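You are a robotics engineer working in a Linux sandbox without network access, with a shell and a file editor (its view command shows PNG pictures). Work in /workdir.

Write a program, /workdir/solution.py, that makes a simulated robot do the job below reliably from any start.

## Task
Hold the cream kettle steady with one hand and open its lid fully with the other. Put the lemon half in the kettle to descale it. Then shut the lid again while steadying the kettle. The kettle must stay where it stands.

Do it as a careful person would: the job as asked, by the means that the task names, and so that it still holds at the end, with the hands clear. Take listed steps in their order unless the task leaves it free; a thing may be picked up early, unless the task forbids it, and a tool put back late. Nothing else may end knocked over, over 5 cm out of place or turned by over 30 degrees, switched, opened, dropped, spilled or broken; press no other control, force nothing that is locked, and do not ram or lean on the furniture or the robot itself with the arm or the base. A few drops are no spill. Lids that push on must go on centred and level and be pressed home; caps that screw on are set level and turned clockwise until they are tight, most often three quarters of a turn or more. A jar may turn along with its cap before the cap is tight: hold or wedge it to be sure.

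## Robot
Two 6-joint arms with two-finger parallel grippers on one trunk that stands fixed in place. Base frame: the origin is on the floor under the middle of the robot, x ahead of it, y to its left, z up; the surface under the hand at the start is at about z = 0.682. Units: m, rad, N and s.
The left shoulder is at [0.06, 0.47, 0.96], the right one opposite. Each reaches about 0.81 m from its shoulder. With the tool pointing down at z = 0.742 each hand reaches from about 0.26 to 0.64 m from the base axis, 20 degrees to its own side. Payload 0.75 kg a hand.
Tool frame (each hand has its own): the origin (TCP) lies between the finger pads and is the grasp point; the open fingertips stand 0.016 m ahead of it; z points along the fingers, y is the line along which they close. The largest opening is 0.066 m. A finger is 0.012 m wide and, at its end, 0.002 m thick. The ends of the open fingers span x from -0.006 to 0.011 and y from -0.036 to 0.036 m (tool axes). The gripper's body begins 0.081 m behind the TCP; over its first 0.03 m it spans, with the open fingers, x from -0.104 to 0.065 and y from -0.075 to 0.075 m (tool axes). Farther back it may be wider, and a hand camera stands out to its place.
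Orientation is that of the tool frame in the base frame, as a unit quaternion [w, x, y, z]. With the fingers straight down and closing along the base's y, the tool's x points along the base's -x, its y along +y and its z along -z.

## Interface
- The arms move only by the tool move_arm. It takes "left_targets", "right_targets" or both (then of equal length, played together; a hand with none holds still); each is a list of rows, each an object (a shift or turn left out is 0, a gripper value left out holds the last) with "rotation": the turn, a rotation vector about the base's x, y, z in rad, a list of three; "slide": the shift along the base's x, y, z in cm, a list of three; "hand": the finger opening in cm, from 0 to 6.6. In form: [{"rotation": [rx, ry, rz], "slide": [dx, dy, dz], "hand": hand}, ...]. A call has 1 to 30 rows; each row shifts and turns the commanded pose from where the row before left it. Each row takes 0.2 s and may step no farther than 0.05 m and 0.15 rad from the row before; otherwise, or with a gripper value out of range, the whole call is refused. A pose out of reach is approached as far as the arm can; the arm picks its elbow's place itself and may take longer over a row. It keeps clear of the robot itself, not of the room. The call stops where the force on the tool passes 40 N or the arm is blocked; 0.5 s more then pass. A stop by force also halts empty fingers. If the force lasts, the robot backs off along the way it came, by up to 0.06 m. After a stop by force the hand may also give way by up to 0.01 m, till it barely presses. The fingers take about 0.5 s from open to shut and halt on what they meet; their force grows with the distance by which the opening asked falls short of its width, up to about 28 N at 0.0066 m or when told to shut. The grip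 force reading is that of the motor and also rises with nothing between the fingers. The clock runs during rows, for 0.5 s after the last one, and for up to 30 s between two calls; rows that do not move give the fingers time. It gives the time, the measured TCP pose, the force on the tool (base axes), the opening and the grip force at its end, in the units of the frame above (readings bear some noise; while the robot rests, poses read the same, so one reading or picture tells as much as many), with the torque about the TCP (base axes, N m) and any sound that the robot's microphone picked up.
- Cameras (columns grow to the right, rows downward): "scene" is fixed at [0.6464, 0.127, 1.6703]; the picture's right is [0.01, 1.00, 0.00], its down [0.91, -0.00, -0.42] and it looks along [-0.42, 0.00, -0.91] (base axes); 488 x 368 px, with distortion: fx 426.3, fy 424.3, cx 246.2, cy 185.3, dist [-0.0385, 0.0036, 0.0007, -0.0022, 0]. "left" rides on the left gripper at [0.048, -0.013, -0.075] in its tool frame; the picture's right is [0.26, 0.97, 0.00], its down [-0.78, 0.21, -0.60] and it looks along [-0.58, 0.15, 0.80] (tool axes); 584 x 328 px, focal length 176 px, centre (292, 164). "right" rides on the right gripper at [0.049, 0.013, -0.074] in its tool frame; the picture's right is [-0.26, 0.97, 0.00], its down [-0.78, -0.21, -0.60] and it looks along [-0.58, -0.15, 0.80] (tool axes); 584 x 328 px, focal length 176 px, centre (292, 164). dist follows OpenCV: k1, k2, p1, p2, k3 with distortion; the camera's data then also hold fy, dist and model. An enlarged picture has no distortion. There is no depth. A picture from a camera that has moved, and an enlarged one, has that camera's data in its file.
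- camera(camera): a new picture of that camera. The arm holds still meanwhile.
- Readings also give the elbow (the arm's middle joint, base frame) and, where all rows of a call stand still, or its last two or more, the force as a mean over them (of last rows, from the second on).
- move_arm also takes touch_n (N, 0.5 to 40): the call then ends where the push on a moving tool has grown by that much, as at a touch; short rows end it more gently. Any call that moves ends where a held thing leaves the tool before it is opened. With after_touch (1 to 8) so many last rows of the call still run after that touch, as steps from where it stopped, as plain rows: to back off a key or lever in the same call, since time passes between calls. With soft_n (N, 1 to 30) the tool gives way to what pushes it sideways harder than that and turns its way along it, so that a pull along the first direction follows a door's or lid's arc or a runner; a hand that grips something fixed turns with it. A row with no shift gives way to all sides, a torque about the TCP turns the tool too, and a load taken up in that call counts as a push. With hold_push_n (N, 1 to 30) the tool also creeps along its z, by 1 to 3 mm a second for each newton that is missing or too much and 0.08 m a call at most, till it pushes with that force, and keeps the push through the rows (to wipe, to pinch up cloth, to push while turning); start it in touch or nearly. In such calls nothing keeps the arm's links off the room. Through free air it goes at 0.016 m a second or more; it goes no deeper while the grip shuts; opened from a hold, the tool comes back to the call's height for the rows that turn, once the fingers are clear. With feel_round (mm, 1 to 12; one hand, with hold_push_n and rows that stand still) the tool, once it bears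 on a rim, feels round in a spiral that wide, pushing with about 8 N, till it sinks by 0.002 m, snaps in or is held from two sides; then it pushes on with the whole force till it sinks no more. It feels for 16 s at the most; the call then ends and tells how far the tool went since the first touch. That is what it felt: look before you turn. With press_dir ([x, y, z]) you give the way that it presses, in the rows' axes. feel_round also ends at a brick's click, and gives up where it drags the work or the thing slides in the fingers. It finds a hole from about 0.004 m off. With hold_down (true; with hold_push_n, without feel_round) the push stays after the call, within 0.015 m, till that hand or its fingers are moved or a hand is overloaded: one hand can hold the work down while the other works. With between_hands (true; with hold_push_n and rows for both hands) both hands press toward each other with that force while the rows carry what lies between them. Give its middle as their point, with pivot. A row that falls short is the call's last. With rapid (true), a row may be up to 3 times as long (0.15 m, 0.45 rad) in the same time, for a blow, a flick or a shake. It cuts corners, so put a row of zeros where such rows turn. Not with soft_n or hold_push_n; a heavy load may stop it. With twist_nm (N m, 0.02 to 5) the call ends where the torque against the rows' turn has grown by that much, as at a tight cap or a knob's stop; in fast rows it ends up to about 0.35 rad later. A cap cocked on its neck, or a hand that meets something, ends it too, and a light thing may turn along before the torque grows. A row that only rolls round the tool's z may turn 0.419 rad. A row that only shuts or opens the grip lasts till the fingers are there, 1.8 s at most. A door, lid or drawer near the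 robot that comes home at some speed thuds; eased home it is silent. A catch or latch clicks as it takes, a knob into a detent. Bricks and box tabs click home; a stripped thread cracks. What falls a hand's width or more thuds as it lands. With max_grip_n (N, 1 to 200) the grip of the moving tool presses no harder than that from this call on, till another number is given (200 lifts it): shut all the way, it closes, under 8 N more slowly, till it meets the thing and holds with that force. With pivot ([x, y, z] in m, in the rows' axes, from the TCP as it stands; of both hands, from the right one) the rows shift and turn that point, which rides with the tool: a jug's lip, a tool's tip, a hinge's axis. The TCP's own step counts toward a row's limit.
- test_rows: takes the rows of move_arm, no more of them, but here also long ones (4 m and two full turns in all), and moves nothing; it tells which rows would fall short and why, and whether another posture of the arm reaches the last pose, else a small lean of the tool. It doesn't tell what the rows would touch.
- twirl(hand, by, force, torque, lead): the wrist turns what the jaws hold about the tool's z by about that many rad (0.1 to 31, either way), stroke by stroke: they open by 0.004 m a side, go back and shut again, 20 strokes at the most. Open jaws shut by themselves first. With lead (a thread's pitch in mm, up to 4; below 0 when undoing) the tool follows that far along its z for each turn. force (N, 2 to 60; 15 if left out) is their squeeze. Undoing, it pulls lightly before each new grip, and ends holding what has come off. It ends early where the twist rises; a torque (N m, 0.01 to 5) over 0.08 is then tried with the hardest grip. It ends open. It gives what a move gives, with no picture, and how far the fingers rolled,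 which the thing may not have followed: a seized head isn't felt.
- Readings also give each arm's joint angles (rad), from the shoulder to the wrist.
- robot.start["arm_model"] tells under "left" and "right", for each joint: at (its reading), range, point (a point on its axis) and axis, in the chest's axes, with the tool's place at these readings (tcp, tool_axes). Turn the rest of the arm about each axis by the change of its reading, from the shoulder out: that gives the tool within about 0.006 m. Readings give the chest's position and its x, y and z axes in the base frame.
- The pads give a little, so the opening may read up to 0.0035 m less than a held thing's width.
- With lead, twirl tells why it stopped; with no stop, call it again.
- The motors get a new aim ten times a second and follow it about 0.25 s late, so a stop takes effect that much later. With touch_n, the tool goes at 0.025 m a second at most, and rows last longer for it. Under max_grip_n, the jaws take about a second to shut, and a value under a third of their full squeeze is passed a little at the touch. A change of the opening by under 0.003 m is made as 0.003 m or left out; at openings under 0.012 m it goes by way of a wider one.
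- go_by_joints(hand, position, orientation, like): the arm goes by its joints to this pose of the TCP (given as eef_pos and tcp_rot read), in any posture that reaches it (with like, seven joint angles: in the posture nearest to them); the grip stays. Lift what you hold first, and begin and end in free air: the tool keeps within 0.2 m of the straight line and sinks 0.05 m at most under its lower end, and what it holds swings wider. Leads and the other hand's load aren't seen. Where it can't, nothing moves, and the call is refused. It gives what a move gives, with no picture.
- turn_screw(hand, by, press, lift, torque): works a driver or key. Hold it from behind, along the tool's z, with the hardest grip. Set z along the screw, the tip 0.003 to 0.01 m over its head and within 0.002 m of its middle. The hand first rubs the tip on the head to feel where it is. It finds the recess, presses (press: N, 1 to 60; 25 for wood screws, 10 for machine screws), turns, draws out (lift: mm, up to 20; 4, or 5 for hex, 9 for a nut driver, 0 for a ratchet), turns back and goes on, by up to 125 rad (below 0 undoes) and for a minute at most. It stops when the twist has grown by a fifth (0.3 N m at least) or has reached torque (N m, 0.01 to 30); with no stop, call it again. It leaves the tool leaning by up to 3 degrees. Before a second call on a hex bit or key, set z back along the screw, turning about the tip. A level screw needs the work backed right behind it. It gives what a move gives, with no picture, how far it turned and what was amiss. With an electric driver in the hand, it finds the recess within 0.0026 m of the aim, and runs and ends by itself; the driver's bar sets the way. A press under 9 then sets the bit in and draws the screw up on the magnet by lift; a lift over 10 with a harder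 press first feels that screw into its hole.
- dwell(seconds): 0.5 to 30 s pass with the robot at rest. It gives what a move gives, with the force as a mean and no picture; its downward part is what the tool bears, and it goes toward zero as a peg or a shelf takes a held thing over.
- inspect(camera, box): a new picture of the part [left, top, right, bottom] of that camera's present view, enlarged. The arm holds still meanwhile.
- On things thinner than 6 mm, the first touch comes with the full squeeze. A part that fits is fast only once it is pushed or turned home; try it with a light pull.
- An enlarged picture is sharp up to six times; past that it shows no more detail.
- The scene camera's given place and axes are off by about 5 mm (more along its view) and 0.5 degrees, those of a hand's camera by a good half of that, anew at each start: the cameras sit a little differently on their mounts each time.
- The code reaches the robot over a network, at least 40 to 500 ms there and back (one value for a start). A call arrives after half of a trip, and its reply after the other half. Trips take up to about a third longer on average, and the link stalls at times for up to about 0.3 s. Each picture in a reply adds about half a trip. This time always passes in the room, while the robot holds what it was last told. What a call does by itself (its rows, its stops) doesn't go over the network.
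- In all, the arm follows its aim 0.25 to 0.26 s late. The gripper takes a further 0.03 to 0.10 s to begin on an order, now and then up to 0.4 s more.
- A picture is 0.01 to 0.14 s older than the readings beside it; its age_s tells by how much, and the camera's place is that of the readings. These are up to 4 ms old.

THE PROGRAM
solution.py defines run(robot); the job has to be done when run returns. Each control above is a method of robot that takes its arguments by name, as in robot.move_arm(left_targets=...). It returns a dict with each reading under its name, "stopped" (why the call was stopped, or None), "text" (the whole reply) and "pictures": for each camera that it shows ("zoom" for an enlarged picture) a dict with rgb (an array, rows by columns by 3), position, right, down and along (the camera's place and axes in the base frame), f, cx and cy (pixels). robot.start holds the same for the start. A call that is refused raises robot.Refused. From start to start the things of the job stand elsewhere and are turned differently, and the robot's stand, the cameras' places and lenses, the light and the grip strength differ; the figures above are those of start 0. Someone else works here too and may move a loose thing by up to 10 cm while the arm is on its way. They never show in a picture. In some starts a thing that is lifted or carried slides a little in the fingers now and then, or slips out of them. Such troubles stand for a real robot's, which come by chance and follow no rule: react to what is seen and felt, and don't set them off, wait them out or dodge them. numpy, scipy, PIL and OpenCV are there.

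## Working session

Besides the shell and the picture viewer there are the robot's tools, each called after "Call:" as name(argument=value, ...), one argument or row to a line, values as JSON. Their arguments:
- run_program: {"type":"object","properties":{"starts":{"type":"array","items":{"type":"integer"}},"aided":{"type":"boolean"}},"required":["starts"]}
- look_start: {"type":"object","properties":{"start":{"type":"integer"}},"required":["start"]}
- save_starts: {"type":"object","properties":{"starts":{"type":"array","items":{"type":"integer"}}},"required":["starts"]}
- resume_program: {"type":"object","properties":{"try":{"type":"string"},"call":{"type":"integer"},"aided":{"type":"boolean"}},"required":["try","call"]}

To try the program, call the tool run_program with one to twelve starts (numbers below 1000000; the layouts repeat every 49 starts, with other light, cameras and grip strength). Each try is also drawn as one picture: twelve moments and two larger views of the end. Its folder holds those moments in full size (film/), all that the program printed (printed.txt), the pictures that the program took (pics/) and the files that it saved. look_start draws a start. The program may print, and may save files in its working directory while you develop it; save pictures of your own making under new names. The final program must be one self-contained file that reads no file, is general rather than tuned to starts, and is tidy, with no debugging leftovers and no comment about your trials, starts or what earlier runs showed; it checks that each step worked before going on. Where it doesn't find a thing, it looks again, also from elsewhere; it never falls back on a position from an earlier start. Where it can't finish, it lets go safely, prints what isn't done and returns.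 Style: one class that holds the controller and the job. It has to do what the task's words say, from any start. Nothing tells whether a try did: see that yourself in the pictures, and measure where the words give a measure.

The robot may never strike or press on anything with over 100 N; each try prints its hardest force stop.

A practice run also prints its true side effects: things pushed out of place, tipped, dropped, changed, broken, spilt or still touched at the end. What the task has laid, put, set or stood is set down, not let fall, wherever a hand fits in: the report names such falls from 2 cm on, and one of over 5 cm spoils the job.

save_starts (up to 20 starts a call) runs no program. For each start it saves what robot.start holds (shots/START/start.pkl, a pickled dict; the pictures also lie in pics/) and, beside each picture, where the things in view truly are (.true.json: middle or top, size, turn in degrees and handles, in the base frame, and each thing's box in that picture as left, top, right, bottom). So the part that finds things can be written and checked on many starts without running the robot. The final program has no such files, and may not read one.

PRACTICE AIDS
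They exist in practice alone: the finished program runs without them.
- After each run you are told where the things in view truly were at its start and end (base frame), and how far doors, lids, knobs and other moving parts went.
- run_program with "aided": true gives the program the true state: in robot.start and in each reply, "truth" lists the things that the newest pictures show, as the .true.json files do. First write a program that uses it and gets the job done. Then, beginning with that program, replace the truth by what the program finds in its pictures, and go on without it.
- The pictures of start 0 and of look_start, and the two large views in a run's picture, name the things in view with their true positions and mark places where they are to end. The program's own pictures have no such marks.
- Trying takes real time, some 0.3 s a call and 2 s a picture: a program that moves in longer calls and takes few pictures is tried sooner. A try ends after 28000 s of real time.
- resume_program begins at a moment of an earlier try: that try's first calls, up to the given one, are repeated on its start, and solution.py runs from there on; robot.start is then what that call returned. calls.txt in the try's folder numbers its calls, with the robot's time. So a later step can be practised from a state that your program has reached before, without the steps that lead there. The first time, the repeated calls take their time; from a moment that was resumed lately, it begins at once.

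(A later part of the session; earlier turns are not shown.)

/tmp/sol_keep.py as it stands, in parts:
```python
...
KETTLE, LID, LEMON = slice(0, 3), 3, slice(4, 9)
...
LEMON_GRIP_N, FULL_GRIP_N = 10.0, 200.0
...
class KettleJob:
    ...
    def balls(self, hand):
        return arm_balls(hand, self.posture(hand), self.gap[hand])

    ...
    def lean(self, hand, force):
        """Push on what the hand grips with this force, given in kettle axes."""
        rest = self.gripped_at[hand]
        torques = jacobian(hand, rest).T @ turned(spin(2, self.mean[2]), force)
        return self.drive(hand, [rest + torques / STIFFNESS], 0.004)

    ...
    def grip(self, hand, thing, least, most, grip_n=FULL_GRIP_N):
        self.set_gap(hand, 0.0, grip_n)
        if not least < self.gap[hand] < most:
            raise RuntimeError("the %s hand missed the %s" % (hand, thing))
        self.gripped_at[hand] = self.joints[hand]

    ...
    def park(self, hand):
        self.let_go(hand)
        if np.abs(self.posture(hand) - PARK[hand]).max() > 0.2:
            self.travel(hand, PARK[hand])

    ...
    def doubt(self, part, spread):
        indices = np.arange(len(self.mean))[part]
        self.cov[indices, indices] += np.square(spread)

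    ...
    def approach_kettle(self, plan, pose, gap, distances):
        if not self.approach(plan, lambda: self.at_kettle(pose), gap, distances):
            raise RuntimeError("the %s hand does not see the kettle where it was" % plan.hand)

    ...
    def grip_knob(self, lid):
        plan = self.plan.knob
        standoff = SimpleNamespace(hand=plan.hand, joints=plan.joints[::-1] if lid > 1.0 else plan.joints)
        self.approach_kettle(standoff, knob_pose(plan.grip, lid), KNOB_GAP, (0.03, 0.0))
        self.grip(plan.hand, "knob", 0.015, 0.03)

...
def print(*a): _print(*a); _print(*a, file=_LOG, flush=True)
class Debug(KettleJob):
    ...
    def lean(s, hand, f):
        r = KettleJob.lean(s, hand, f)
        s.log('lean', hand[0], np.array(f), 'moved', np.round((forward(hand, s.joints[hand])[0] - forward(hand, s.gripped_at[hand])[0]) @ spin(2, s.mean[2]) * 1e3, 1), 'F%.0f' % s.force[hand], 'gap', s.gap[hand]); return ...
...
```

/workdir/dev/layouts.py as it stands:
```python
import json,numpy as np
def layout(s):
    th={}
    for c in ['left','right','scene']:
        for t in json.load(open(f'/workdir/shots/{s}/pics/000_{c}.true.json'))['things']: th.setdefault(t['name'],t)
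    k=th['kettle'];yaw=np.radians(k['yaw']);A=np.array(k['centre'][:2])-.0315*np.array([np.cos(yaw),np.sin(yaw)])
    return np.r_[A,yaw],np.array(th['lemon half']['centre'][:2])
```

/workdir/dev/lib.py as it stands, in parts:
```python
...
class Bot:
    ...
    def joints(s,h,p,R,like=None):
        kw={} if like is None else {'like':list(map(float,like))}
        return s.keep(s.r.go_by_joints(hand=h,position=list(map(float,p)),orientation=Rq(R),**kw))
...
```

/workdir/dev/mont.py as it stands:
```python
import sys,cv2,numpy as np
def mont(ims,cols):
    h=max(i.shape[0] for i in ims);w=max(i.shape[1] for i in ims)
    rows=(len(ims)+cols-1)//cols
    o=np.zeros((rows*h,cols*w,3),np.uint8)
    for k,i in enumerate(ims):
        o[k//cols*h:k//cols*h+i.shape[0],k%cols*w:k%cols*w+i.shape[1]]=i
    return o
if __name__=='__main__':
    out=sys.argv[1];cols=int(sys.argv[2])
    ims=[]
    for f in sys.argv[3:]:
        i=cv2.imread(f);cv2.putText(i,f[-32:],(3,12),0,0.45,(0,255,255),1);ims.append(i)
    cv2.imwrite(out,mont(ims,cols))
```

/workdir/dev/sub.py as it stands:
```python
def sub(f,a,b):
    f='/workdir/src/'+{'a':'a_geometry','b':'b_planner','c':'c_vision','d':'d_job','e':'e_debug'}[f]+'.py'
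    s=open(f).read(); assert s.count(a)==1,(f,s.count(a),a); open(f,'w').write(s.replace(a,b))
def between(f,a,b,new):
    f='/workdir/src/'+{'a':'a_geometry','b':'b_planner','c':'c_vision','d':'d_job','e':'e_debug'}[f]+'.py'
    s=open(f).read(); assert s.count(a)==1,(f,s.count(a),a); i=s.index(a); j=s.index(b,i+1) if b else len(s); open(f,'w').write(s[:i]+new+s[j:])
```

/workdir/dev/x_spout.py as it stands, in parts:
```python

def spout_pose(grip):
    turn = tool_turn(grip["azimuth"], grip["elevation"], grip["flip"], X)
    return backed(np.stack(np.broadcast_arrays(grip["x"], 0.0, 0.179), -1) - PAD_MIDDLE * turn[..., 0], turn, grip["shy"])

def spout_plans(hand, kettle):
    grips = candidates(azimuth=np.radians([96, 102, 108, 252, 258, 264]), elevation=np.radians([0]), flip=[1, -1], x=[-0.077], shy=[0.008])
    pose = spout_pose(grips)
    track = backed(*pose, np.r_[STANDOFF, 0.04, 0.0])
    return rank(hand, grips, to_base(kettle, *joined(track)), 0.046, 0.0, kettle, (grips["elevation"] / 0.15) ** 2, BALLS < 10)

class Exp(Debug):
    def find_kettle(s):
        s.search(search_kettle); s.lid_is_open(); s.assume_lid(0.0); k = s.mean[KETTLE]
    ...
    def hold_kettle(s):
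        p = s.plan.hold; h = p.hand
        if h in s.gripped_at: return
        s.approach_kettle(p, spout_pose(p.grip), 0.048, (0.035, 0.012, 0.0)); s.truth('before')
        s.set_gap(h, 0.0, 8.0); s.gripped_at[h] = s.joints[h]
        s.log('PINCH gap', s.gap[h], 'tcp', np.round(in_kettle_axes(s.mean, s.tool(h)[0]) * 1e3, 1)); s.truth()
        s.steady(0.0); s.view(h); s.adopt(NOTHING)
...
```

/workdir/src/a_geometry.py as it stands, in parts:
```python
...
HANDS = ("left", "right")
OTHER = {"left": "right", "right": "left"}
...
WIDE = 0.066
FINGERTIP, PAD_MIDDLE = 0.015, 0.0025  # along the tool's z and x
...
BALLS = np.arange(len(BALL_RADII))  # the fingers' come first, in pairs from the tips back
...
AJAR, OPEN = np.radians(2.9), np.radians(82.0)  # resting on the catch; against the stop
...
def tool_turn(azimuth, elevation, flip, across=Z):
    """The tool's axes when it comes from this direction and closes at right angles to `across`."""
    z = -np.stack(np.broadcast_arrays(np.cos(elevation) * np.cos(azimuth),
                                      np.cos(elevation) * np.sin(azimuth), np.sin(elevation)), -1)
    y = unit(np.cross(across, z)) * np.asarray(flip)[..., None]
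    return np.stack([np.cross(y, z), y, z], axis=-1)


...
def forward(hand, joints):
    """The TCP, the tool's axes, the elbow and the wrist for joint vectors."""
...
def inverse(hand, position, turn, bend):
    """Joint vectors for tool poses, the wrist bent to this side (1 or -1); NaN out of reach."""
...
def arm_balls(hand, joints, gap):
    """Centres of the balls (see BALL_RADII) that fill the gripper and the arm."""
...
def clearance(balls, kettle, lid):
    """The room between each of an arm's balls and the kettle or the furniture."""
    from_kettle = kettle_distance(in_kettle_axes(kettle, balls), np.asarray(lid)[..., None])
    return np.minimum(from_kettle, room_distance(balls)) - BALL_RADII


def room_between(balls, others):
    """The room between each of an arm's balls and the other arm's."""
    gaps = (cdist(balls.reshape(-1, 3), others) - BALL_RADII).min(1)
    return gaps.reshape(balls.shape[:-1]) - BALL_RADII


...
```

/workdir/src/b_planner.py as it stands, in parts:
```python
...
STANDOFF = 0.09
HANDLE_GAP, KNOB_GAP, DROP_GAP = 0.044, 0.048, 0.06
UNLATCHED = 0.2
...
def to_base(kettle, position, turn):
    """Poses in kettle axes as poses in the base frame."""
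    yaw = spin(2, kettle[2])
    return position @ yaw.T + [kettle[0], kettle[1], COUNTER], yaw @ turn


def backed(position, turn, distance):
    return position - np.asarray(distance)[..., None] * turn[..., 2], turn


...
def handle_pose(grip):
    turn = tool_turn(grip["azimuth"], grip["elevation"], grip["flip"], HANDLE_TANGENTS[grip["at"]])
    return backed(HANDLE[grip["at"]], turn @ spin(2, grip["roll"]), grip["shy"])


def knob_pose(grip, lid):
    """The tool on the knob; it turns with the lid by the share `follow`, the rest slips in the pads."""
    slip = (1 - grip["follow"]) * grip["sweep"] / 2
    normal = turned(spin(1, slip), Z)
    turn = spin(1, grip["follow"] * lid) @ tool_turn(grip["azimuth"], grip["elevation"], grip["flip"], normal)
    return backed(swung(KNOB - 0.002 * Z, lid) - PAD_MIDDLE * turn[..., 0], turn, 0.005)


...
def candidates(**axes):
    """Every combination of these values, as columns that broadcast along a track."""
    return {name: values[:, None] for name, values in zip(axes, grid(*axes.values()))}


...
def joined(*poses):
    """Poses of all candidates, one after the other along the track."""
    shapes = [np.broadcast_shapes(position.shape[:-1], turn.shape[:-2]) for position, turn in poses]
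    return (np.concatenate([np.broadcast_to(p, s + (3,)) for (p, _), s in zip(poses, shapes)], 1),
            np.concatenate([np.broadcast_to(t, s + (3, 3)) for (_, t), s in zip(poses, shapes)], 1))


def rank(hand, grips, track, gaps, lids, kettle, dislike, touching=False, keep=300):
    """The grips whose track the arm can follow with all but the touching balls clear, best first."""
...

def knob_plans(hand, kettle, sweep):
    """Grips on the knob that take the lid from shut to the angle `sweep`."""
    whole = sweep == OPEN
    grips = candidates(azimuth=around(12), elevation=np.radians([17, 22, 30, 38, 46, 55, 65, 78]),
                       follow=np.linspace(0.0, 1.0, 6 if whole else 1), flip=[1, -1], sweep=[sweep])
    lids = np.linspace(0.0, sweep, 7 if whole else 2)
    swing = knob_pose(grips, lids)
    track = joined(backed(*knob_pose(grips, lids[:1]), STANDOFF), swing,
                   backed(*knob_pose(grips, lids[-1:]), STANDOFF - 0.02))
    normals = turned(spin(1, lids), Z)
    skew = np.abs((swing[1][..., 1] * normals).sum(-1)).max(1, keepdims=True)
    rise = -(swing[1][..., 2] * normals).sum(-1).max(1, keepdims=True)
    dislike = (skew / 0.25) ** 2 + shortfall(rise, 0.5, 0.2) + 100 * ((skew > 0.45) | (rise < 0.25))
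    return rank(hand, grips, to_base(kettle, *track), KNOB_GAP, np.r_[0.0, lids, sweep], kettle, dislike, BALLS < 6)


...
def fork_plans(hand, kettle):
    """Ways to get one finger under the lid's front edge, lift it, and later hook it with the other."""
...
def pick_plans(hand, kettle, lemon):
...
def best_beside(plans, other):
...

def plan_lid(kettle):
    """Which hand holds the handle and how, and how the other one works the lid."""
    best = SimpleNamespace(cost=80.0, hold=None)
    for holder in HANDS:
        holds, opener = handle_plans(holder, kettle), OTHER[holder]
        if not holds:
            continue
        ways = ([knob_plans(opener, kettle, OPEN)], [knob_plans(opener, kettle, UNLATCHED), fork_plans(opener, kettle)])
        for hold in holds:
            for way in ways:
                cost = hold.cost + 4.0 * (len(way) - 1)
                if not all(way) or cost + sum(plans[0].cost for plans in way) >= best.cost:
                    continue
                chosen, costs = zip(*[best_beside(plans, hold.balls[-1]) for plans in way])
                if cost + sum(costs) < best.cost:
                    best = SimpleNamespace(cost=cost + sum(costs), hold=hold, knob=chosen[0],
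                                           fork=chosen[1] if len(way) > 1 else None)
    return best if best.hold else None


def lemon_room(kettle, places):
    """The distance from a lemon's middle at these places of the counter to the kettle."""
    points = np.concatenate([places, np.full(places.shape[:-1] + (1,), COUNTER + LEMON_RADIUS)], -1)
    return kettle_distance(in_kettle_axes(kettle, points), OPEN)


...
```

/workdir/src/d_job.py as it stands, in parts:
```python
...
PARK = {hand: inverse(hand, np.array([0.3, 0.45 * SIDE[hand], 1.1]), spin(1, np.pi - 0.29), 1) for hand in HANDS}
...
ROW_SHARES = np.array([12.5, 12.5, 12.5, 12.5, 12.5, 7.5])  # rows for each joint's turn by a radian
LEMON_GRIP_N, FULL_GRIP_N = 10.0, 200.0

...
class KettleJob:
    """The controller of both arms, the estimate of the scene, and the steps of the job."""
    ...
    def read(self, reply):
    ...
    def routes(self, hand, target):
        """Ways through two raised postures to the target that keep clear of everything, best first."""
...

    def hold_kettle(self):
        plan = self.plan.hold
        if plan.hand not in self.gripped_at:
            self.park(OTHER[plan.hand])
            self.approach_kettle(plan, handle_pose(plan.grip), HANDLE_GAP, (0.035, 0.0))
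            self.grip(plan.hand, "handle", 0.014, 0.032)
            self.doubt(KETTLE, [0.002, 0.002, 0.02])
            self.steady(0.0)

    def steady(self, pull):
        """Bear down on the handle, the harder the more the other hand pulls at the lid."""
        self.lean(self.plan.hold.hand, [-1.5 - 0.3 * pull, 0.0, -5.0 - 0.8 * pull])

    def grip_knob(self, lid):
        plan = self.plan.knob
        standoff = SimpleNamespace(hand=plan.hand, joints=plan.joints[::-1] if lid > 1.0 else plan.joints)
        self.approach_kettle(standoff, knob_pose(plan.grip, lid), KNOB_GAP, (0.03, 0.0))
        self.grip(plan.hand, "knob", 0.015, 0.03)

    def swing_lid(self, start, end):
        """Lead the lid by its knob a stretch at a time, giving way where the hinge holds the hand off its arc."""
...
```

View /tmp/m.png

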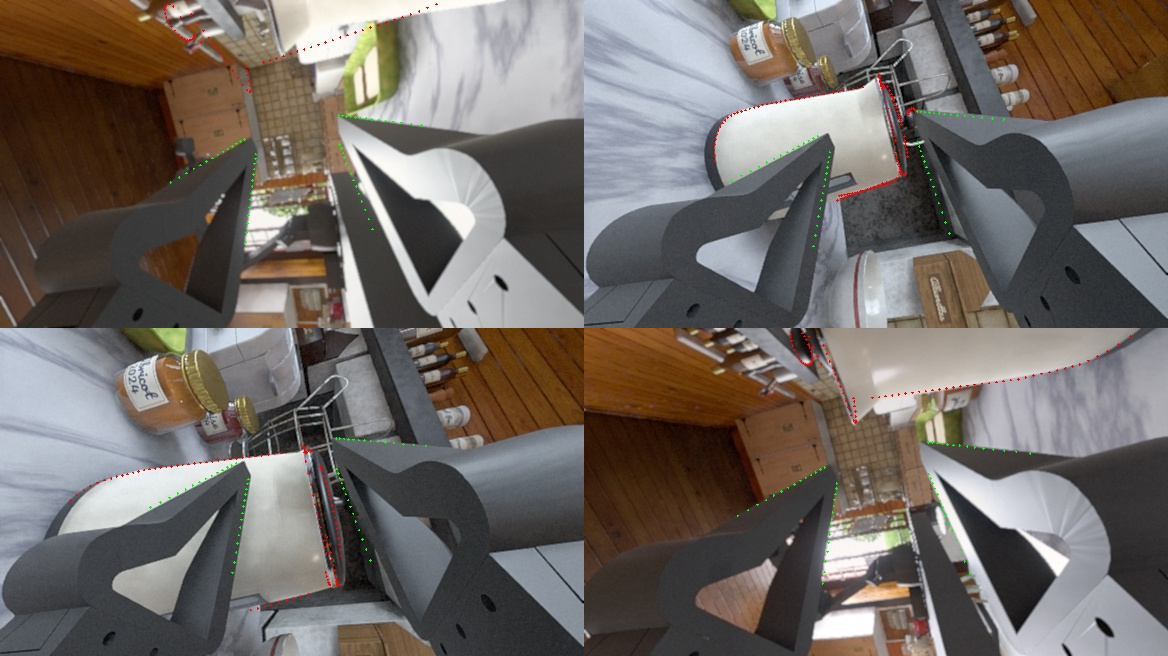

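View /workdir/runs/027_start2/film.png

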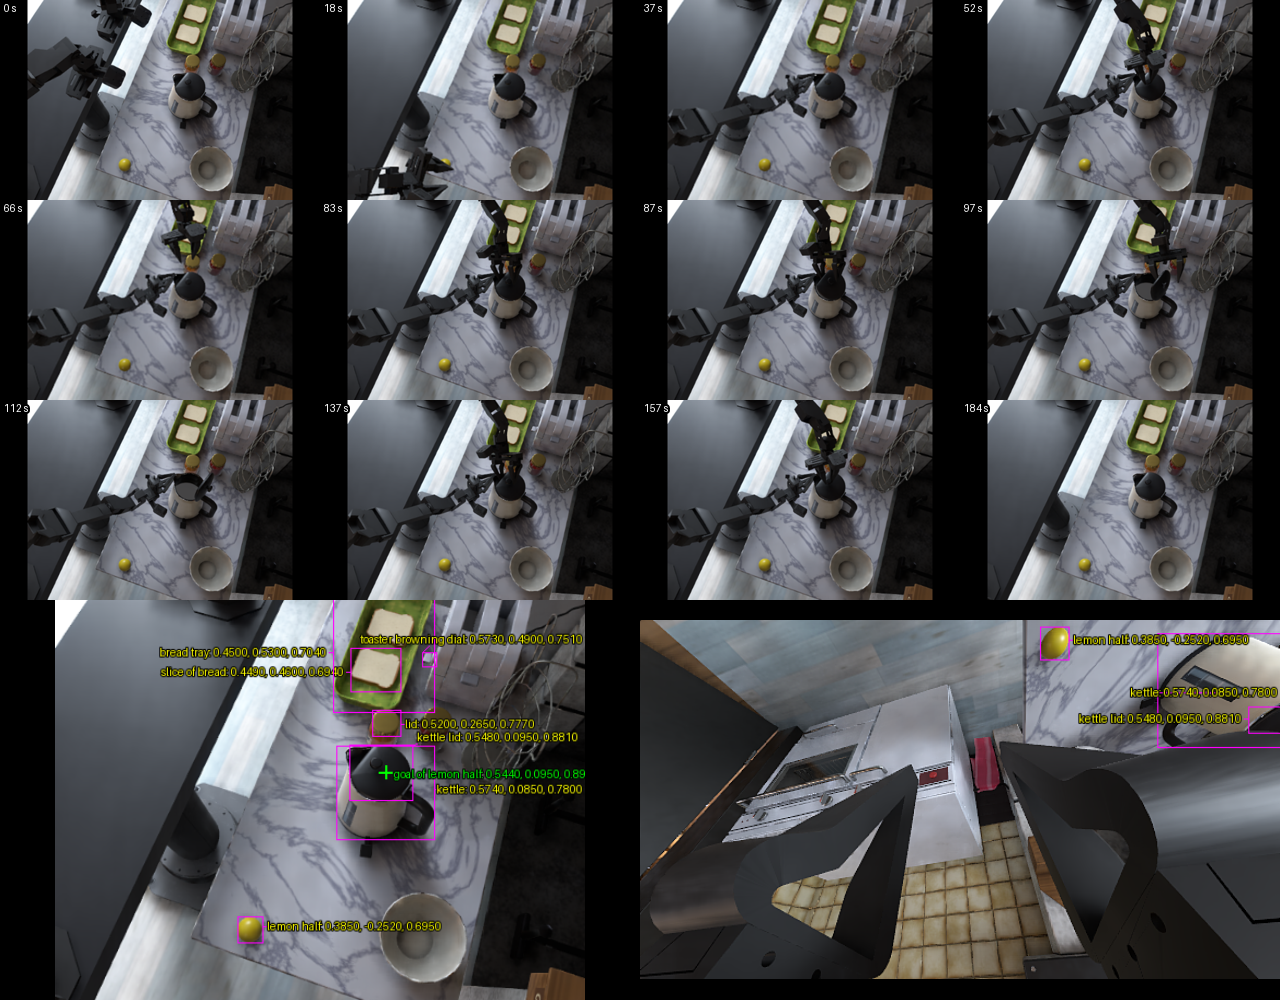

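```bash
cd /workdir && cat dev/sub.py dev/off.py dev/plans.py; sed -n 18,60p runs/027_start35/log.txt | cut -c1-170; grep -n "plan\|Setback\|refused\|> " runs/024_start4/log.txt | cut -c1-220 | head -40
```

```text
def sub(f,a,b):
    f='/workdir/src/'+{'a':'a_geometry','b':'b_planner','c':'c_vision','d':'d_job','e':'e_debug'}[f]+'.py'
    s=open(f).read(); assert s.count(a)==1,(f,s.count(a),a); open(f,'w').write(s.replace(a,b))
def between(f,a,b,new):
    f='/workdir/src/'+{'a':'a_geometry','b':'b_planner','c':'c_vision','d':'d_job','e':'e_debug'}[f]+'.py'
    s=open(f).read(); assert s.count(a)==1,(f,s.count(a),a); i=s.index(a); j=s.index(b,i+1) if b else len(s); open(f,'w').write(s[:i]+new+s[j:])
import sys,pickle,json,time;sys.path.insert(0,'/workdir/dev')
from layouts import layout
from mont import mont
exec(''.join(open(f'/workdir/src/{n}.py').read() for n in('a_geometry','b_planner','c_vision')))
np.set_printoptions(precision=3,suppress=True,linewidth=200)
def jn(st,h):
    q=np.delete(np.array(st[h+'_joint angles']),2);q[[0,3,5]]*=-SIDE[h];return q
def mkview(cam,pic,st):
    J={h:jn(st,h) for h in HANDS};G={h:st[h+'_finger_gap'] for h in HANDS}
    def obstacles(state):
        b=[arm_balls(h,J[h]+state[SLACK[h]],G[h])[:18 if h==cam else None] for h in HANDS]
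        return np.vstack(b),np.concatenate([BALL_RADII[:len(x)] for x in b])
    return SimpleNamespace(camera=cam,picture=pic,joints=J.get(cam),gap=G.get(cam),obstacles=obstacles)
def draw(state,view,models,txt='',scale=1):
    im=(255*(view.picture['rgb'][:,:,::-1]/255.)**.7).astype(np.uint8).copy()
    if scale!=1: im=cv2.resize(im,None,fx=scale,fy=scale,interpolation=cv2.INTER_CUBIC)
    for m in models:
        o,sp,n=visible_outline(state,view,m)
        for u,k in zip(sp*scale,n):
            cv2.circle(im,(int(u[0]*16-8),int(u[1]*16-8)),12,(0,0,255),-1,shift=4)
    cv2.putText(im,txt,(3,im.shape[0]-6),0,.45,(0,255,255));return im
def fresh(): return np.zeros(39),np.diag(STATE_SPREAD**2)
from off import *
def g(p):
    if p is None: return '-'
    d=np.linalg.norm(forward(p.hand,p.joints)[3]-SHOULDER[p.hand],axis=1).max()
    return p.hand[0].upper()+'%.1f['%p.cost+','.join(f'{np.degrees(v):.0f}' if k in('azimuth','elevation','pitch','skew','last_pitch','veer','roll') else f'{v*1000:.0f}' if k in('lever','aside','gap','height','ahead','shy') else f'{v:g}' for k,v in p.grip.items() if k!='sweep')+']%.0f'%(d*1000)
L=sorted(range(49),key=lambda s:layout(s)[0][2]) if len(sys.argv)<2 else map(int,sys.argv[1:])
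for s in L:
    k,l=layout(s);t=time.time();P=plan_lid(k);t=time.time()-t;o=f'{s} {np.degrees(k[2]):.0f} '
    if P: o+=f'{P.cost:.1f} H {g(P.hold)} K {g(P.knob)} F {g(P.fork)}'
    print(o.replace('inf','-'),flush=True)
   26   move r err [-0.   0.6 -0.1] calls 1 F22 strain 0.0
   26   TRUE before K [0.576, 0.109] -4.0 tilt 0 lid -0.0 L [0.401, -0.022, 0.695] tilt 0
   32   gap r 0.0 -> 0.0075 4.4
   32   PINCH gap 0.0075 tcp [-83.5  -2.2 186.8]
   32   TRUE  K [0.576, 0.109] -4.0 tilt 0 lid -0.0 L [0.401, -0.022, 0.695] tilt 0
   34   lean r [ 0.  0. -4.] moved [-0.7  0.2 -2.5] F11 gap 0.0083
   34   tcp [-84.3  -2.  184.3]
   34   see 12 right nothing
   34   > grip_knob
   34    knob {'azimuth': 2.51, 'elevation': 0.96, 'follow': 0.0, 'flip': 1.0, 'sweep': 0.2}
   35    gap l 0.048 -> 0.0481 0.0
   38    see 13 left 0.48 n126 s2 ok lw0.36 K [0.542 0.116 6.213] lid -0.0 L [0. 0. 0. 0. 0.] [ 6. -7. 10.  2. 27. -5.]
   41    move l err [-0.4 -0.8 -0.3] calls 1 F16 strain 2.6
   41    see 14 left 0.46 n87 s9 ok lw0.39 K [0.541 0.116 6.211] lid -0.3 L [0. 0. 0. 0. 0.] [10. -2.  6. -8. 24. 26.]
   42    move l err [ 0.6 -0.1  1. ] calls 1 F17 strain 0.4
   43    gap l 0.0 -> 0.0229 29.1
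   43   TRUE after grip_knob K [0.576, 0.109] -4.0 tilt 0 lid -0.0 L [0.401, -0.022, 0.695] tilt 0
   43   > free_catch
   45    lean l [0.3 0.  3. ] moved [0.1 0.1 0.6] F12 gap 0.0229
   46    lean l [0.6 0.  6. ] moved [0.2 0.2 0.6] F19 gap 0.0229
   48    lean r [ 0.   0.  -6.7] moved [ 0.4 -0.6 -2.3] F17 gap 0.0086
   48    tcp [-83.1  -1.8 184.8]
   49    lean l [0.9 0.  9. ] moved [11.5 -0.2 25.5] F16 gap 0.0226
   50    lean r [ 0.  0. -4.] moved [-0.5  0.  -2.1] F15 gap 0.0083
   50    tcp [-84.   -1.2 184.9]
   50   TRUE after free_catch K [0.577, 0.108] -4.0 tilt 0 lid 21.0 L [0.401, -0.022, 0.695] tilt 0
   52   follow l err [ 0.6 -0.5  2.5] F8 strain [-0.4 -0.3 -1.7]
   52   TRUE  K [0.577, 0.108] -4.0 tilt 0 lid 5.9 L [0.401, -0.022, 0.695] tilt 0
   54   gap l 0.044 -> 0.0437 0.0
   57   move l err [ 1.2  0.6 -0.9] calls 1 F17 strain 1.5
   57   > get_under_lid
   57    plan left 5.3 {'pitch': 54.0, 'skew': -12.0, 'last_pitch': 54.0, 'veer': -15.0, 'roll': -30.0, 'lever': 0.055, 'aside': -0.0, 'gap': 0.042, 'flip': -1.0}
   58    gap l 0.066 -> 0.0658 0.0
   62    see 15 left 0.60 n198 s3 ok lw0.58 K [0.54  0.117 6.222] lid 2.8 L [0. 0. 0. 0. 0.] [11. -4.  9. -3. 32.  8.]
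   64    move l err [0.1 0.7 0.3] calls 1 F15 strain 0.5
   64    see 16 left 0.55 n149 s2 ok lw0.53 K [0.539 0.117 6.228] lid 2.5 L [0. 0. 0. 0. 0.] [11. -7. 12. -5. 32.  1.]
   66    move l err [0.1 1.4 0.6] calls 1 F15 strain 1.3
   66    see 17 left 0.51 n130 s1 ok lw0.49 K [0.539 0.117 6.23 ] lid 2.5 L [0. 0. 0. 0. 0.] [11. -8. 13. -5. 30. -1.]
   67    move l err [-0.3 -0.2  0.2] calls 1 F15 strain 0.5
   69    follow l err [-0.7 -0.2  0.8] F15 strain [ 0.3 -0.2 -1. ]
   69    TRUE  K [0.577, 0.108] -4.0 tilt 0 lid 2.9 L [0.401, -0.022, 0.695] tilt 0
   69   TRUE after get_under_lid K [0.577, 0.108] -4.0 tilt 0 lid 2.9 L [0.401, -0.022, 0.695] tilt 0
   69   > lift_with_finger
8:   11  > open_lid
9:   11   > hold_kettle
10:   11    plan right 1.8 {'at': 16.0, 'azimuth': 277.5, 'elevation': 12.0, 'flip': 1.0, 'roll': 0.0, 'shy': -0.003}
11:   19    gap r 0.044 -> 0.044 0.1
16:   32    gap r 0.0 -> 0.0235 20.7
19:   34   > grip_knob
21:   36    gap l 0.048 -> 0.0481 0.0
26:   44    gap l 0.0 -> 0.0224 21.0
28:   44   > free_catch
37:   54   gap l 0.044 -> 0.0443 0.1
39:   57   > get_under_lid
40:   57    plan left 1.8 {'pitch': 38.0, 'skew': -12.0, 'last_pitch': 42.0, 'veer': 0.0, 'roll': 0.0, 'lever': 0.055, 'aside': 0.018, 'gap': 0.05, 'flip': -1.0}
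41:   58    gap l 0.066 -> 0.0659 0.0
51:   72   > lift_with_finger
71:   98  gap l 0.066 -> 0.0659 0.1
72:  100  gap r 0.044 -> 0.044 0.0
74:  111  gap r 0.066 -> 0.0659 0.0
78:  111  > pick_lemon
79:  111   plan right 9.4 {'place': 16.0, 'azimuth': 195.0, 'flip': -1.0, 'elevation': 48.0, 'dip': 8.0, 'roll': 180.0, 'x': 0.413, 'y': -0.03}
88:  133   gap r 0.0 -> 0.0481 9.0
90:  133  > shift_lemon
93:  153   gap r 0.066 -> 0.0643 0.0
99:  164  > pick_lemon
100:  164   plan left 0.8 {'azimuth': 90.0, 'elevation': 75.0, 'flip': 1.0}
102:Setback while trying to put the lemon half in the kettle: no free way for the left arm
103:  164  > recover
110:  164  > pick_lemon
111:  164   plan left 0.8 {'azimuth': 90.0, 'elevation': 75.0, 'flip': 1.0}
113:Setback while trying to put the lemon half in the kettle: no free way for the left arm
114:  164  > recover
121:  164  > pick_lemon
122:  164   plan left 0.8 {'azimuth': 90.0, 'elevation': 75.0, 'flip': 1.0}
124:Setback while trying to put the lemon half in the kettle: no free way for the left arm
125:  164  > recover
132:  164  > pick_lemon
133:  164   plan left 0.8 {'azimuth': 90.0, 'elevation': 75.0, 'flip': 1.0}
135:Setback while trying to put the lemon half in the kettle: no free way for the left arm
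136:  164  > recover
143:  164  > pick_lemon
144:  164   plan left 0.8 {'azimuth': 90.0, 'elevation': 75.0, 'flip': 1.0}
```

```bash
cd /workdir/dev && python - <<'E'
from sub import *
sub('b','HANDLE_GAP, KNOB_GAP, DROP_GAP = 0.044, 0.048, 0.06','HANDLE_GAP, SPOUT_GAP, KNOB_GAP, DROP_GAP = 0.044, 0.048, 0.048, 0.06\nUNDER_LIP = np.array([-0.077, 0.0, 0.179])  # where the hand pinches the spout')
sub('b','def knob_pose(grip, lid):','''def spout_pose(grip):
    """The tool beside the spout, one finger above it and one below, its camera facing the kettle."""
    turn = tool_turn(grip["azimuth"], 0.0, 1, X)
    return backed(UNDER_LIP - PAD_MIDDLE * turn[..., 0], turn, 0.008)


def knob_pose(grip, lid):''')
sub('b','def knob_plans(hand, kettle, sweep):','''def spout_plans(hand, kettle):
    grips = candidates(azimuth=np.radians([108, 252]))
    track = backed(*spout_pose(grips), np.r_[STANDOFF, 0.04, 0.0, 0.0])
    gaps = [SPOUT_GAP, SPOUT_GAP, SPOUT_GAP - 0.002, 0.02]
    return rank(hand, grips, to_base(kettle, *joined(track)), gaps, 0.0, kettle, np.zeros((2, 1)), BALLS < 14)


def knob_plans(hand, kettle, sweep):''')
E
cat > t_sp.py <<'E'
from off import *
for s in sorted(range(49),key=lambda s:layout(s)[0][2]):
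    k,l=layout(s);o=f'{s} {np.degrees(k[2]):.0f} '
    for h in HANDS:
        for p in spout_plans(h,k):
            K=knob_plans(OTHER[h],k,UNLATCHED);F=fork_plans(OTHER[h],k);W=knob_plans(OTHER[h],k,OPEN)
            kp,c1=best_beside(K,p.balls[-1]);fp,c2=best_beside(F,p.balls[-1]);wp,c3=best_beside(W,p.balls[-1])
            o+=f' | {h} az{np.degrees(p.grip["azimuth"]):.0f} {p.cost:.1f} K{c1:.1f} F{c2:.1f} W{c3:.1f}'
            if fp: o+=f' pitch {np.degrees(fp.grip["pitch"]):.0f} skew {np.degrees(fp.grip["skew"]):.0f} own {fp.cost:.1f} room {1e3*room_between(fp.balls,p.balls[-1]).min():.0f}'
    print(o,flush=True)
E
(time python t_sp.py) > /tmp/sp.txt 2>&1 & (time python plans.py) > /tmp/pl.txt 2>&1; wait; cat /tmp/sp.txt | grep "|"; cut -c1-200 /tmp/pl.txt
```

```text
2 -18  | right az252 1.2 K0.0 F7.7 Winf pitch 46 skew -34 own 4.5 room 8
25 -13  | right az252 1.1 K0.0 F8.0 W124.0 pitch 46 skew -42 own 4.9 room 9
20 -5  | right az252 0.7 K0.0 F8.0 W5.1 pitch 54 skew -0 own 4.9 room 8
35 -4  | right az252 1.5 K0.0 F8.4 Winf pitch 54 skew -12 own 5.6 room 10 | right az252 1.5 K0.0 F8.4 Winf pitch 54 skew -12 own 5.6 room 10
33 -2  | right az252 0.1 K0.1 F8.1 W24.5 pitch 46 skew -24 own 4.9 room 8 | right az252 0.4 K0.1 F8.1 W24.5 pitch 46 skew -24 own 4.9 room 8
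11 1  | right az252 0.2 K0.0 F8.1 W1.7 pitch 54 skew -12 own 5.1 room 9 | right az252 1.1 K0.0 F8.1 W1.7 pitch 54 skew -12 own 5.1 room 9
1 3  | right az252 0.2 K0.0 F8.2 W2.8 pitch 54 skew -12 own 5.2 room 9 | right az252 0.3 K0.0 F8.2 W2.8 pitch 54 skew -12 own 5.2 room 9
39 5  | right az252 0.3 K0.0 F8.1 W0.5 pitch 54 skew -12 own 5.1 room 9 | right az252 0.9 K0.0 F8.1 W0.5 pitch 54 skew -12 own 5.1 room 9
13 7  | right az252 0.1 K0.1 F6.9 W1.8 pitch 46 skew -24 own 3.7 room 8 | right az252 0.1 K0.1 F6.9 W1.8 pitch 46 skew -24 own 3.7 room 8
32 15  | right az252 0.4 K0.1 F6.6 W0.5 pitch 46 skew -24 own 3.4 room 8 | right az252 0.4 K0.1 F6.6 W0.5 pitch 46 skew -24 own 3.4 room 8
3 16  | right az252 0.9 K0.1 F6.7 W3.2 pitch 46 skew -24 own 3.5 room 8 | right az252 0.9 K0.1 F6.7 W3.2 pitch 46 skew -24 own 3.5 room 8
8 22  | right az252 0.1 K0.0 F6.5 W0.1 pitch 46 skew -24 own 3.3 room 8 | right az252 0.2 K0.0 F6.5 W0.1 pitch 46 skew -24 own 3.3 room 8
45 22  | right az252 0.2 K0.1 F6.5 W0.2 pitch 46 skew -24 own 3.3 room 8 | right az252 0.2 K0.1 F6.5 W0.2 pitch 46 skew -24 own 3.3 room 8
46 25  | right az252 0.1 K0.1 F6.5 W0.1 pitch 46 skew -24 own 3.3 room 8 | right az252 0.2 K0.1 F6.5 W0.1 pitch 46 skew -24 own 3.3 room 8
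43 98  | right az108 0.4 K0.0 Finf W0.1 | right az108 0.4 K0.0 Finf W0.1
38 101  | right az108 0.6 K0.0 Finf W0.0 | right az108 0.6 K0.0 Finf W0.0
41 106  | right az108 0.1 K0.1 Finf W0.1 | right az108 1.1 K0.1 Finf W0.1
48 139  | right az108 2.8 K0.0 Finf W0.1 | right az108 2.8 K0.0 Finf W0.1
21 -163 1.4 H R1.4[16,30,12,1,0,-3]499 K L0.1[0,55,0,-1]501 F -
18 -155 1.2 H R1.1[16,22,12,1,0,-3]473 K L0.1[0,38,0,1]517 F -
22 -154 1.0 H R1.0[16,60,24,1,0,-3]477 K L0.1[0,65,0.2,-1]497 F -
0 -147 1.0 H R0.9[16,53,24,1,0,-3]469 K L0.1[216,46,1,-1]510 F -
15 -124 1.0 H R0.9[16,22,12,1,0,-3]412 K L0.1[228,46,1,1]514 F -
37 -97 2.1 H R1.5[16,345,12,1,0,-3]506 K L0.6[264,22,1,1]492 F -
40 -97 1.6 H R0.9[16,352,12,1,0,-3]415 K L0.7[264,22,1,1]519 F -
19 -95 10.3 H R0.9[16,0,12,1,0,-3]419 K L0.4[204,38,0,1]518 F L5.1[38,12,42,15,30,55,0,50,-1]550
29 -93 6.7 H R0.9[16,338,12,1,0,-3]419 K L5.8[252,17,1,1]567 F -
34 -90 2.9 H R2.2[16,330,12,1,0,-3]526 K L0.6[252,22,1,1]470 F -
6 -89 2.7 H R2.0[16,330,12,1,0,-3]519 K L0.6[252,22,1,1]463 F -
26 -88 1.6 H R0.9[16,338,12,1,0,-3]433 K L0.7[252,22,1,1]516 F -
9 -77 10.0 H R3.8[16,308,12,1,0,-3]541 K L0.1[192,55,0,1]497 F L2.1[38,12,42,0,0,55,18,50,1]518
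42 -76 5.1 H R1.4[19,330,24,1,0,-3]510 K L3.7[252,17,1,1]550 F -
31 -67 6.8 H R1.0[16,315,24,1,0,-3]478 K L0.0[192,78,0,1]503 F L1.8[38,-12,42,0,0,55,18,50,-1]488
4 -53 7.8 H R2.0[16,278,12,1,0,-3]521 K L0.0[192,78,0,1]454 F L1.8[38,-12,42,0,0,55,18,50,-1]421
27 -48 13.2 H R7.4[16,285,12,1,0,6]553 K L0.0[192,78,0,1]487 F L1.8[38,-12,42,0,0,55,18,50,-1]455
28 -44 7.3 H R0.9[16,292,24,1,0,-3]469 K L0.0[180,65,0,1]461 F L2.4[38,12,42,-0,-0,55,-18,50,1]477
47 -39 9.2 H R2.5[6,285,12,1,0,-3]533 K L0.0[180,78,0,1]506 F L2.7[38,-24,42,-0,-0,55,-18,50,1]460
17 -29 8.7 H R2.9[19,262,12,1,0,-3]531 K L0.0[168,78,0,1]508 F L1.8[38,12,42,-0,-0,55,-18,50,1]479
2 -18 
25 -13 30.8 H L9.9[10,98,12,1,0,6]568 K R6.0[264,22,0,1]557 F R10.9[38,42,30,0,60,55,0,50,-1]569
44 -10 9.0 H R6.3[8,262,0,1,0,6]543 K L2.7[108,17,1,1]537 F -
20 -5 18.8 H L2.4[8,90,24,-1,0,-3]517 K R3.7[264,22,0,1]548 F R8.6[38,34,15,0,60,55,0,58,-1]563
14 -4 2.9 H R2.0[19,262,12,1,0,-3]514 K L0.9[96,22,1,1]526 F -
35 -4 
33 -2 12.5 H R5.4[8,262,0,1,0,6]534 K L0.1[156,46,0,1]497 F L3.0[38,-12,42,-15,-0,55,-18,50,1]525
11 1 10.4 H L1.6[8,82,36,-1,0,-3]516 K R0.5[264,30,0,1]519 F R4.2[38,24,30,0,30,55,0,58,1]537
1 3 11.3 H L2.3[8,90,24,-1,0,-3]510 K R0.7[264,30,0,1]526 F R4.3[38,24,30,0,30,55,0,58,1]534
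39 5 12.3 H L1.2[6,75,12,1,0,-3]475 K R1.4[264,30,0,1]540 F R5.7[38,24,15,15,60,55,0,58,1]540
13 7 10.3 H L2.1[8,82,36,-1,0,-3]530 K R0.2[204,38,0,1]503 F R3.9[38,12,42,15,30,55,0,50,-1]529
32 15 14.9 H L1.3[6,75,12,1,0,-3]489 K R1.6[204,38,0,1]543 F R8.0[38,24,30,0,30,55,0,58,1]555
3 16 22.5 H L2.5[8,90,24,-1,0,-3]520 K R3.9[240,30,0,1]562 F R12.1[46,34,15,15,60,55,0,50,-1]576
8 22 9.6 H L0.9[8,45,48,1,0,-3]490 K R0.3[192,38,0,1]520 F R4.4[38,0,30,15,30,55,0,58,1]534
45 22 10.2 H L1.2[6,75,12,1,0,-3]473 K R0.1[192,46,0,1]518 F R4.9[46,12,42,15,30,55,0,50,1]538
46 25 7.5 H L1.1[16,53,36,1,0,-3]494 K R0.0[204,65,0,1]509 F R2.4[38,0,42,15,0,55,18,50,-1]508
23 75 12.8 H L0.9[10,0,48,1,0,-3]389 K R0.5[192,38,0,1]526 F R7.4[46,-12,15,-15,-60,55,-0,58,1]540
16 80 20.0 H L1.0[16,15,36,1,0,-3]486 K R3.1[132,30,0,1]543 F R11.9[46,-34,15,-0,-60,55,-0,58,1]555
5 84 9.8 H L1.0[16,0,36,1,0,-3]478 K R0.1[168,46,0,1]512 F R4.7[38,-12,42,-15,-0,55,-18,50,1]545
30 97 9.5 H L1.0[16,352,36,1,0,-3]300 K R0.1[168,46,0,1]507 F R4.5[38,-12,42,-15,-0,55,-18,50,1]541
10 98 10.8 H L1.0[16,352,36,1,0,-3]307 K R0.4[168,38,0,1]526 F R5.4[38,-0,30,-15,-30,55,-0,58,-1]540
43 98 14.1 H L1.0[16,0,36,1,0,-3]414 K R1.9[108,30,0,1]544 F R7.3[38,-12,30,-15,-30,55,-0,58,-1]560
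38 101 16.8 H L1.0[16,352,36,1,0,-3]395 K R2.9[108,30,0,1]556 F R8.9[38,-12,30,-15,-30,55,-0,58,-1]573
41 106 8.0 H L0.9[16,82,12,1,0,-3]423 K R0.2[144,46,0,1]519 F R2.9[38,-12,42,-15,-30,55,-0,50,-1]526
48 139 10.1 H R9.8[8,90,12,1,0,6]567 K L0.2[0,78,0.2,-1]522 F -
36 152 5.2 H R4.7[6,75,12,1,0,-3]553 K L0.1[276,38,1,-1]517 F -
7 173 1.2 H R1.2[22,90,24,1,0,-3]474 K L0.0[0,78,0.4,-1]513 F -
24 173 1.0 H R1.0[22,90,24,1,0,-3]445 K L0.0[0,65,0.4,1]487 F -
12 178 1.6 H R0.9[16,75,12,1,0,-3]439 K L0.6[288,30,1,1]529 F -

real	2m28.261s
user	2m21.958s
sys	0m5.780s
```

```bash
cd /workdir/dev && python - <<'E'
from sub import *
between('b','def plan_lid(kettle):','def lemon_room(','''def plan_lid(kettle):
    """Which hand holds the kettle and how the other works the lid; the spout serves where the handle does badly."""
    best = SimpleNamespace(cost=80.0, hold=None)
    ways = {hand: ([knob_plans(hand, kettle, OPEN)], [knob_plans(hand, kettle, UNLATCHED), fork_plans(hand, kettle)])
            for hand in HANDS}
    for hold_plans in (handle_plans, spout_plans):
        if best.cost < 26.0:
            break
        for hold in hold_plans("left", kettle) + hold_plans("right", kettle):
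            for way in ways[OTHER[hold.hand]]:
                cost = hold.cost + 4.0 * (len(way) - 1)
                if not all(way) or cost + sum(plans[0].cost for plans in way) >= best.cost:
                    continue
                chosen, costs = zip(*[best_beside(plans, hold.balls[-1]) for plans in way])
                if cost + sum(costs) < best.cost:
                    best = SimpleNamespace(cost=cost + sum(costs), hold=hold, by_spout=hold_plans is spout_plans,
                                           knob=chosen[0], fork=chosen[1] if len(way) > 1 else None)
    return best if best.hold else None


''')
between('d','    def hold_kettle(self):','    def grip_knob(','''    def hold_kettle(self):
        plan = self.plan.hold
        if plan.hand in self.gripped_at:
            return
        self.park(OTHER[plan.hand])
        if self.plan.by_spout:
            self.approach_kettle(plan, spout_pose(plan.grip), SPOUT_GAP, (0.035, 0.012, 0.0))
            self.grip(plan.hand, "spout", 0.005, 0.03, SPOUT_GRIP_N)
        else:
            self.approach_kettle(plan, handle_pose(plan.grip), HANDLE_GAP, (0.035, 0.0))
            self.grip(plan.hand, "handle", 0.014, 0.032)
        self.doubt(KETTLE, [0.002, 0.002, 0.02])
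        self.steady(0.0)

    def steady(self, pull):
        """Bear down on the kettle, the harder the more the other hand pulls at the lid."""
        inward = 0.0 if self.plan.by_spout else -1.5 - 0.3 * pull
        self.lean(self.plan.hold.hand, [inward, 0.0, -5.0 - 0.8 * pull])

''')
sub('d','LEMON_GRIP_N, FULL_GRIP_N = 10.0, 200.0','SPOUT_GRIP_N, LEMON_GRIP_N, FULL_GRIP_N = 8.0, 10.0, 200.0  # the spout slips out of a hard grip')
E
cat > t_cov.py <<'E'
from off import *
K=np.array([layout(s)[0] for s in range(49)]);L=np.array([layout(s)[1][:2] for s in range(49)])
if len(sys.argv)==1:
    for k,l in sorted(zip(K.tolist(),L.tolist()),key=lambda a:a[0][2]): print('%.3f %.3f %4.0f | %.3f %.3f'%(k[0],k[1],np.degrees(k[2]),*l))
E
python t_cov.py; sed -n 1,30p layouts.py
```

```text
0.503 0.156 -163 | 0.515 -0.043
0.506 0.139 -155 | 0.359 -0.145
0.435 0.163 -154 | 0.518 -0.035
0.447 0.154 -147 | 0.467 -0.033
0.431 0.122 -124 | 0.443 -0.097
0.511 0.169  -97 | 0.408 -0.131
0.429 0.102  -97 | 0.519 -0.125
0.481 -0.042  -95 | 0.368 -0.248
0.478 0.069  -93 | 0.326 -0.073
0.486 0.217  -90 | 0.329 -0.149
0.469 0.220  -89 | 0.428 -0.087
0.405 0.148  -88 | 0.379 -0.057
0.548 0.159  -77 | 0.445 -0.123
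0.456 0.161  -76 | 0.372 -0.137
0.435 0.125  -67 | 0.389 -0.102
0.415 0.185  -53 | 0.419 -0.055
0.464 0.186  -48 | 0.438 -0.142
0.406 0.069  -44 | 0.472 -0.250
0.449 0.132  -39 | 0.460 -0.076
0.434 0.114  -29 | 0.454 -0.133
0.544 0.095  -18 | 0.385 -0.252
0.480 0.138  -13 | 0.308 -0.088
0.392 0.133  -10 | 0.432 -0.034
0.442 0.145   -5 | 0.502 -0.170
0.363 0.051   -4 | 0.469 -0.186
0.545 0.111   -4 | 0.401 -0.022
0.454 -0.003   -2 | 0.304 -0.171
0.417 0.098    1 | 0.485 -0.162
0.441 0.081    3 | 0.399 -0.261
0.393 0.136    5 | 0.372 0.005
0.433 0.053    7 | 0.533 -0.138
0.440 0.109   15 | 0.290 -0.032
0.507 0.096   16 | 0.299 -0.180
0.350 0.113   22 | 0.437 -0.062
0.432 0.053   22 | 0.384 -0.177
0.351 0.029   25 | 0.531 -0.148
0.352 0.134   75 | 0.463 -0.109
0.524 0.071   80 | 0.326 -0.051
0.473 0.011   84 | 0.551 -0.177
0.354 0.086   97 | 0.341 -0.104
0.375 0.117   98 | 0.470 -0.086
0.496 0.078   98 | 0.436 -0.136
0.478 0.107  101 | 0.560 -0.095
0.477 0.017  106 | 0.456 -0.174
0.460 0.148  139 | 0.430 -0.104
0.451 0.149  152 | 0.500 -0.066
0.403 0.117  173 | 0.343 -0.124
0.401 0.085  173 | 0.424 -0.142
0.538 0.017  178 | 0.533 -0.156
import json,numpy as np
def layout(s):
    th={}
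    for c in ['left','right','scene']:
        for t in json.load(open(f'/workdir/shots/{s}/pics/000_{c}.true.json'))['things']: th.setdefault(t['name'],t)
    k=th['kettle'];yaw=np.radians(k['yaw']);A=np.array(k['centre'][:2])-.0315*np.array([np.cos(yaw),np.sin(yaw)])
    return np.r_[A,yaw],np.array(th['lemon half']['centre'][:2])
```

```bash
cd /workdir/dev && cat > offjob.py <<'E'
from off import *
exec(open('/workdir/src/d_job.py').read())
def job(k,lid,joints=None):
    j=KettleJob.__new__(KettleJob);j.mean=np.zeros(39);j.mean[:3]=k;j.mean[LID]=lid
    j.joints={h:PARK[h].copy() for h in HANDS};j.joints.update(joints or {});j.gap={h:WIDE for h in HANDS};j.carrier=None;return j
E
cat > t_r.py <<'E'
from offjob import *
k=np.array([.415,.184,5.333]);l=np.array([.357,.007,0,0,1]);j=job(k,OPEN)
P=pick_plans('left',k,l)
for p in P[:12]:
    b=p.balls[0];r=clearance(b,k,OPEN)
    print({a:round(float(np.degrees(v))) for a,v in p.grip.items()},'%.1f'%p.cost,p.joints[0],'room %.0f ball %d'%(1e3*r.min(),r.argmin()),len(j.routes('left',p.joints[0])))
p=P[0];pos,turn,el,wr=forward('left',p.joints[0]);print(pos,el,wr,PARK['left'])
for dz in (0.03,0.06,0.1,0.15,0.2):
    q=inverse('left',pos+dz*Z,turn,np.sign(p.joints[0,4]));r=clearance(arm_balls('left',q,WIDE),k,OPEN);print(dz,q,r.min(),r.argmin())
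E
python t_r.py
```

```text
{'azimuth': 100, 'elevation': 75, 'flip': 57} 0.6 [-0.943  0.685  1.482 -0.168  0.745  0.563] room 22 ball 38 0
{'azimuth': 110, 'elevation': 75, 'flip': 57} 0.6 [-0.968  0.673  1.505 -0.1    0.712  0.321] room 24 ball 27 0
{'azimuth': 90, 'elevation': 75, 'flip': 57} 0.8 [-0.921  0.704  1.445 -0.221  0.795  0.789] room 11 ball 38 0
{'azimuth': 110, 'elevation': 85, 'flip': 57} 1.8 [-0.991  0.806  1.215 -0.023  1.036  0.242] room 39 ball 27 15
{'azimuth': 100, 'elevation': 85, 'flip': 57} 1.9 [-0.984  0.81   1.206 -0.04   1.046  0.431] room 45 ball 29 17
{'azimuth': 90, 'elevation': 85, 'flip': 57} 2.0 [-0.978  0.817  1.193 -0.056  1.06   0.619] room 42 ball 29 18
{'azimuth': 100, 'elevation': 85, 'flip': -57} 2.1 [-0.98   0.795  1.237 -0.041  1.03  -2.706] room 20 ball 32 20
{'azimuth': 90, 'elevation': 75, 'flip': 57} 2.1 [-0.921  0.704  1.445  2.92  -0.795 -2.353] room 11 ball 38 0
{'azimuth': 80, 'elevation': 85, 'flip': 57} 2.1 [-0.972  0.825  1.176 -0.069  1.079  0.804] room 39 ball 29 19
{'azimuth': 120, 'elevation': 85, 'flip': 57} 2.2 [-0.998  0.804  1.219 -0.005  1.032  0.051] room 34 ball 27 14
{'azimuth': 100, 'elevation': 75, 'flip': -57} 2.3 [-0.939  0.676  1.506 -0.172  0.732 -2.569] room 4 ball 32 22
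{'azimuth': 120, 'elevation': 75, 'flip': 57} 2.3 [-0.993  0.668  1.516 -0.022  0.697  0.069] room 23 ball 27 0
[0.354 0.027 0.793] [0.199 0.279 1.154] [0.345 0.078 0.986] [-0.109 -0.574  1.987  0.031  1.44  -0.109]
0.03 [-0.943  0.631  1.468 -0.157  0.813  0.548] 0.011358143712208484 27
0.06 [-0.943  0.582  1.443 -0.147  0.885  0.533] 0.008387258261366822 27
0.1 [-0.943  0.527  1.394 -0.136  0.988  0.515] 0.015462374098839594 27
0.15 [-0.943  0.478  1.304 -0.126  1.126  0.494] 0.03440963949673872 14
0.2 [-0.943  0.452  1.178 -0.119  1.277  0.474] 0.06319417122714044 10
```

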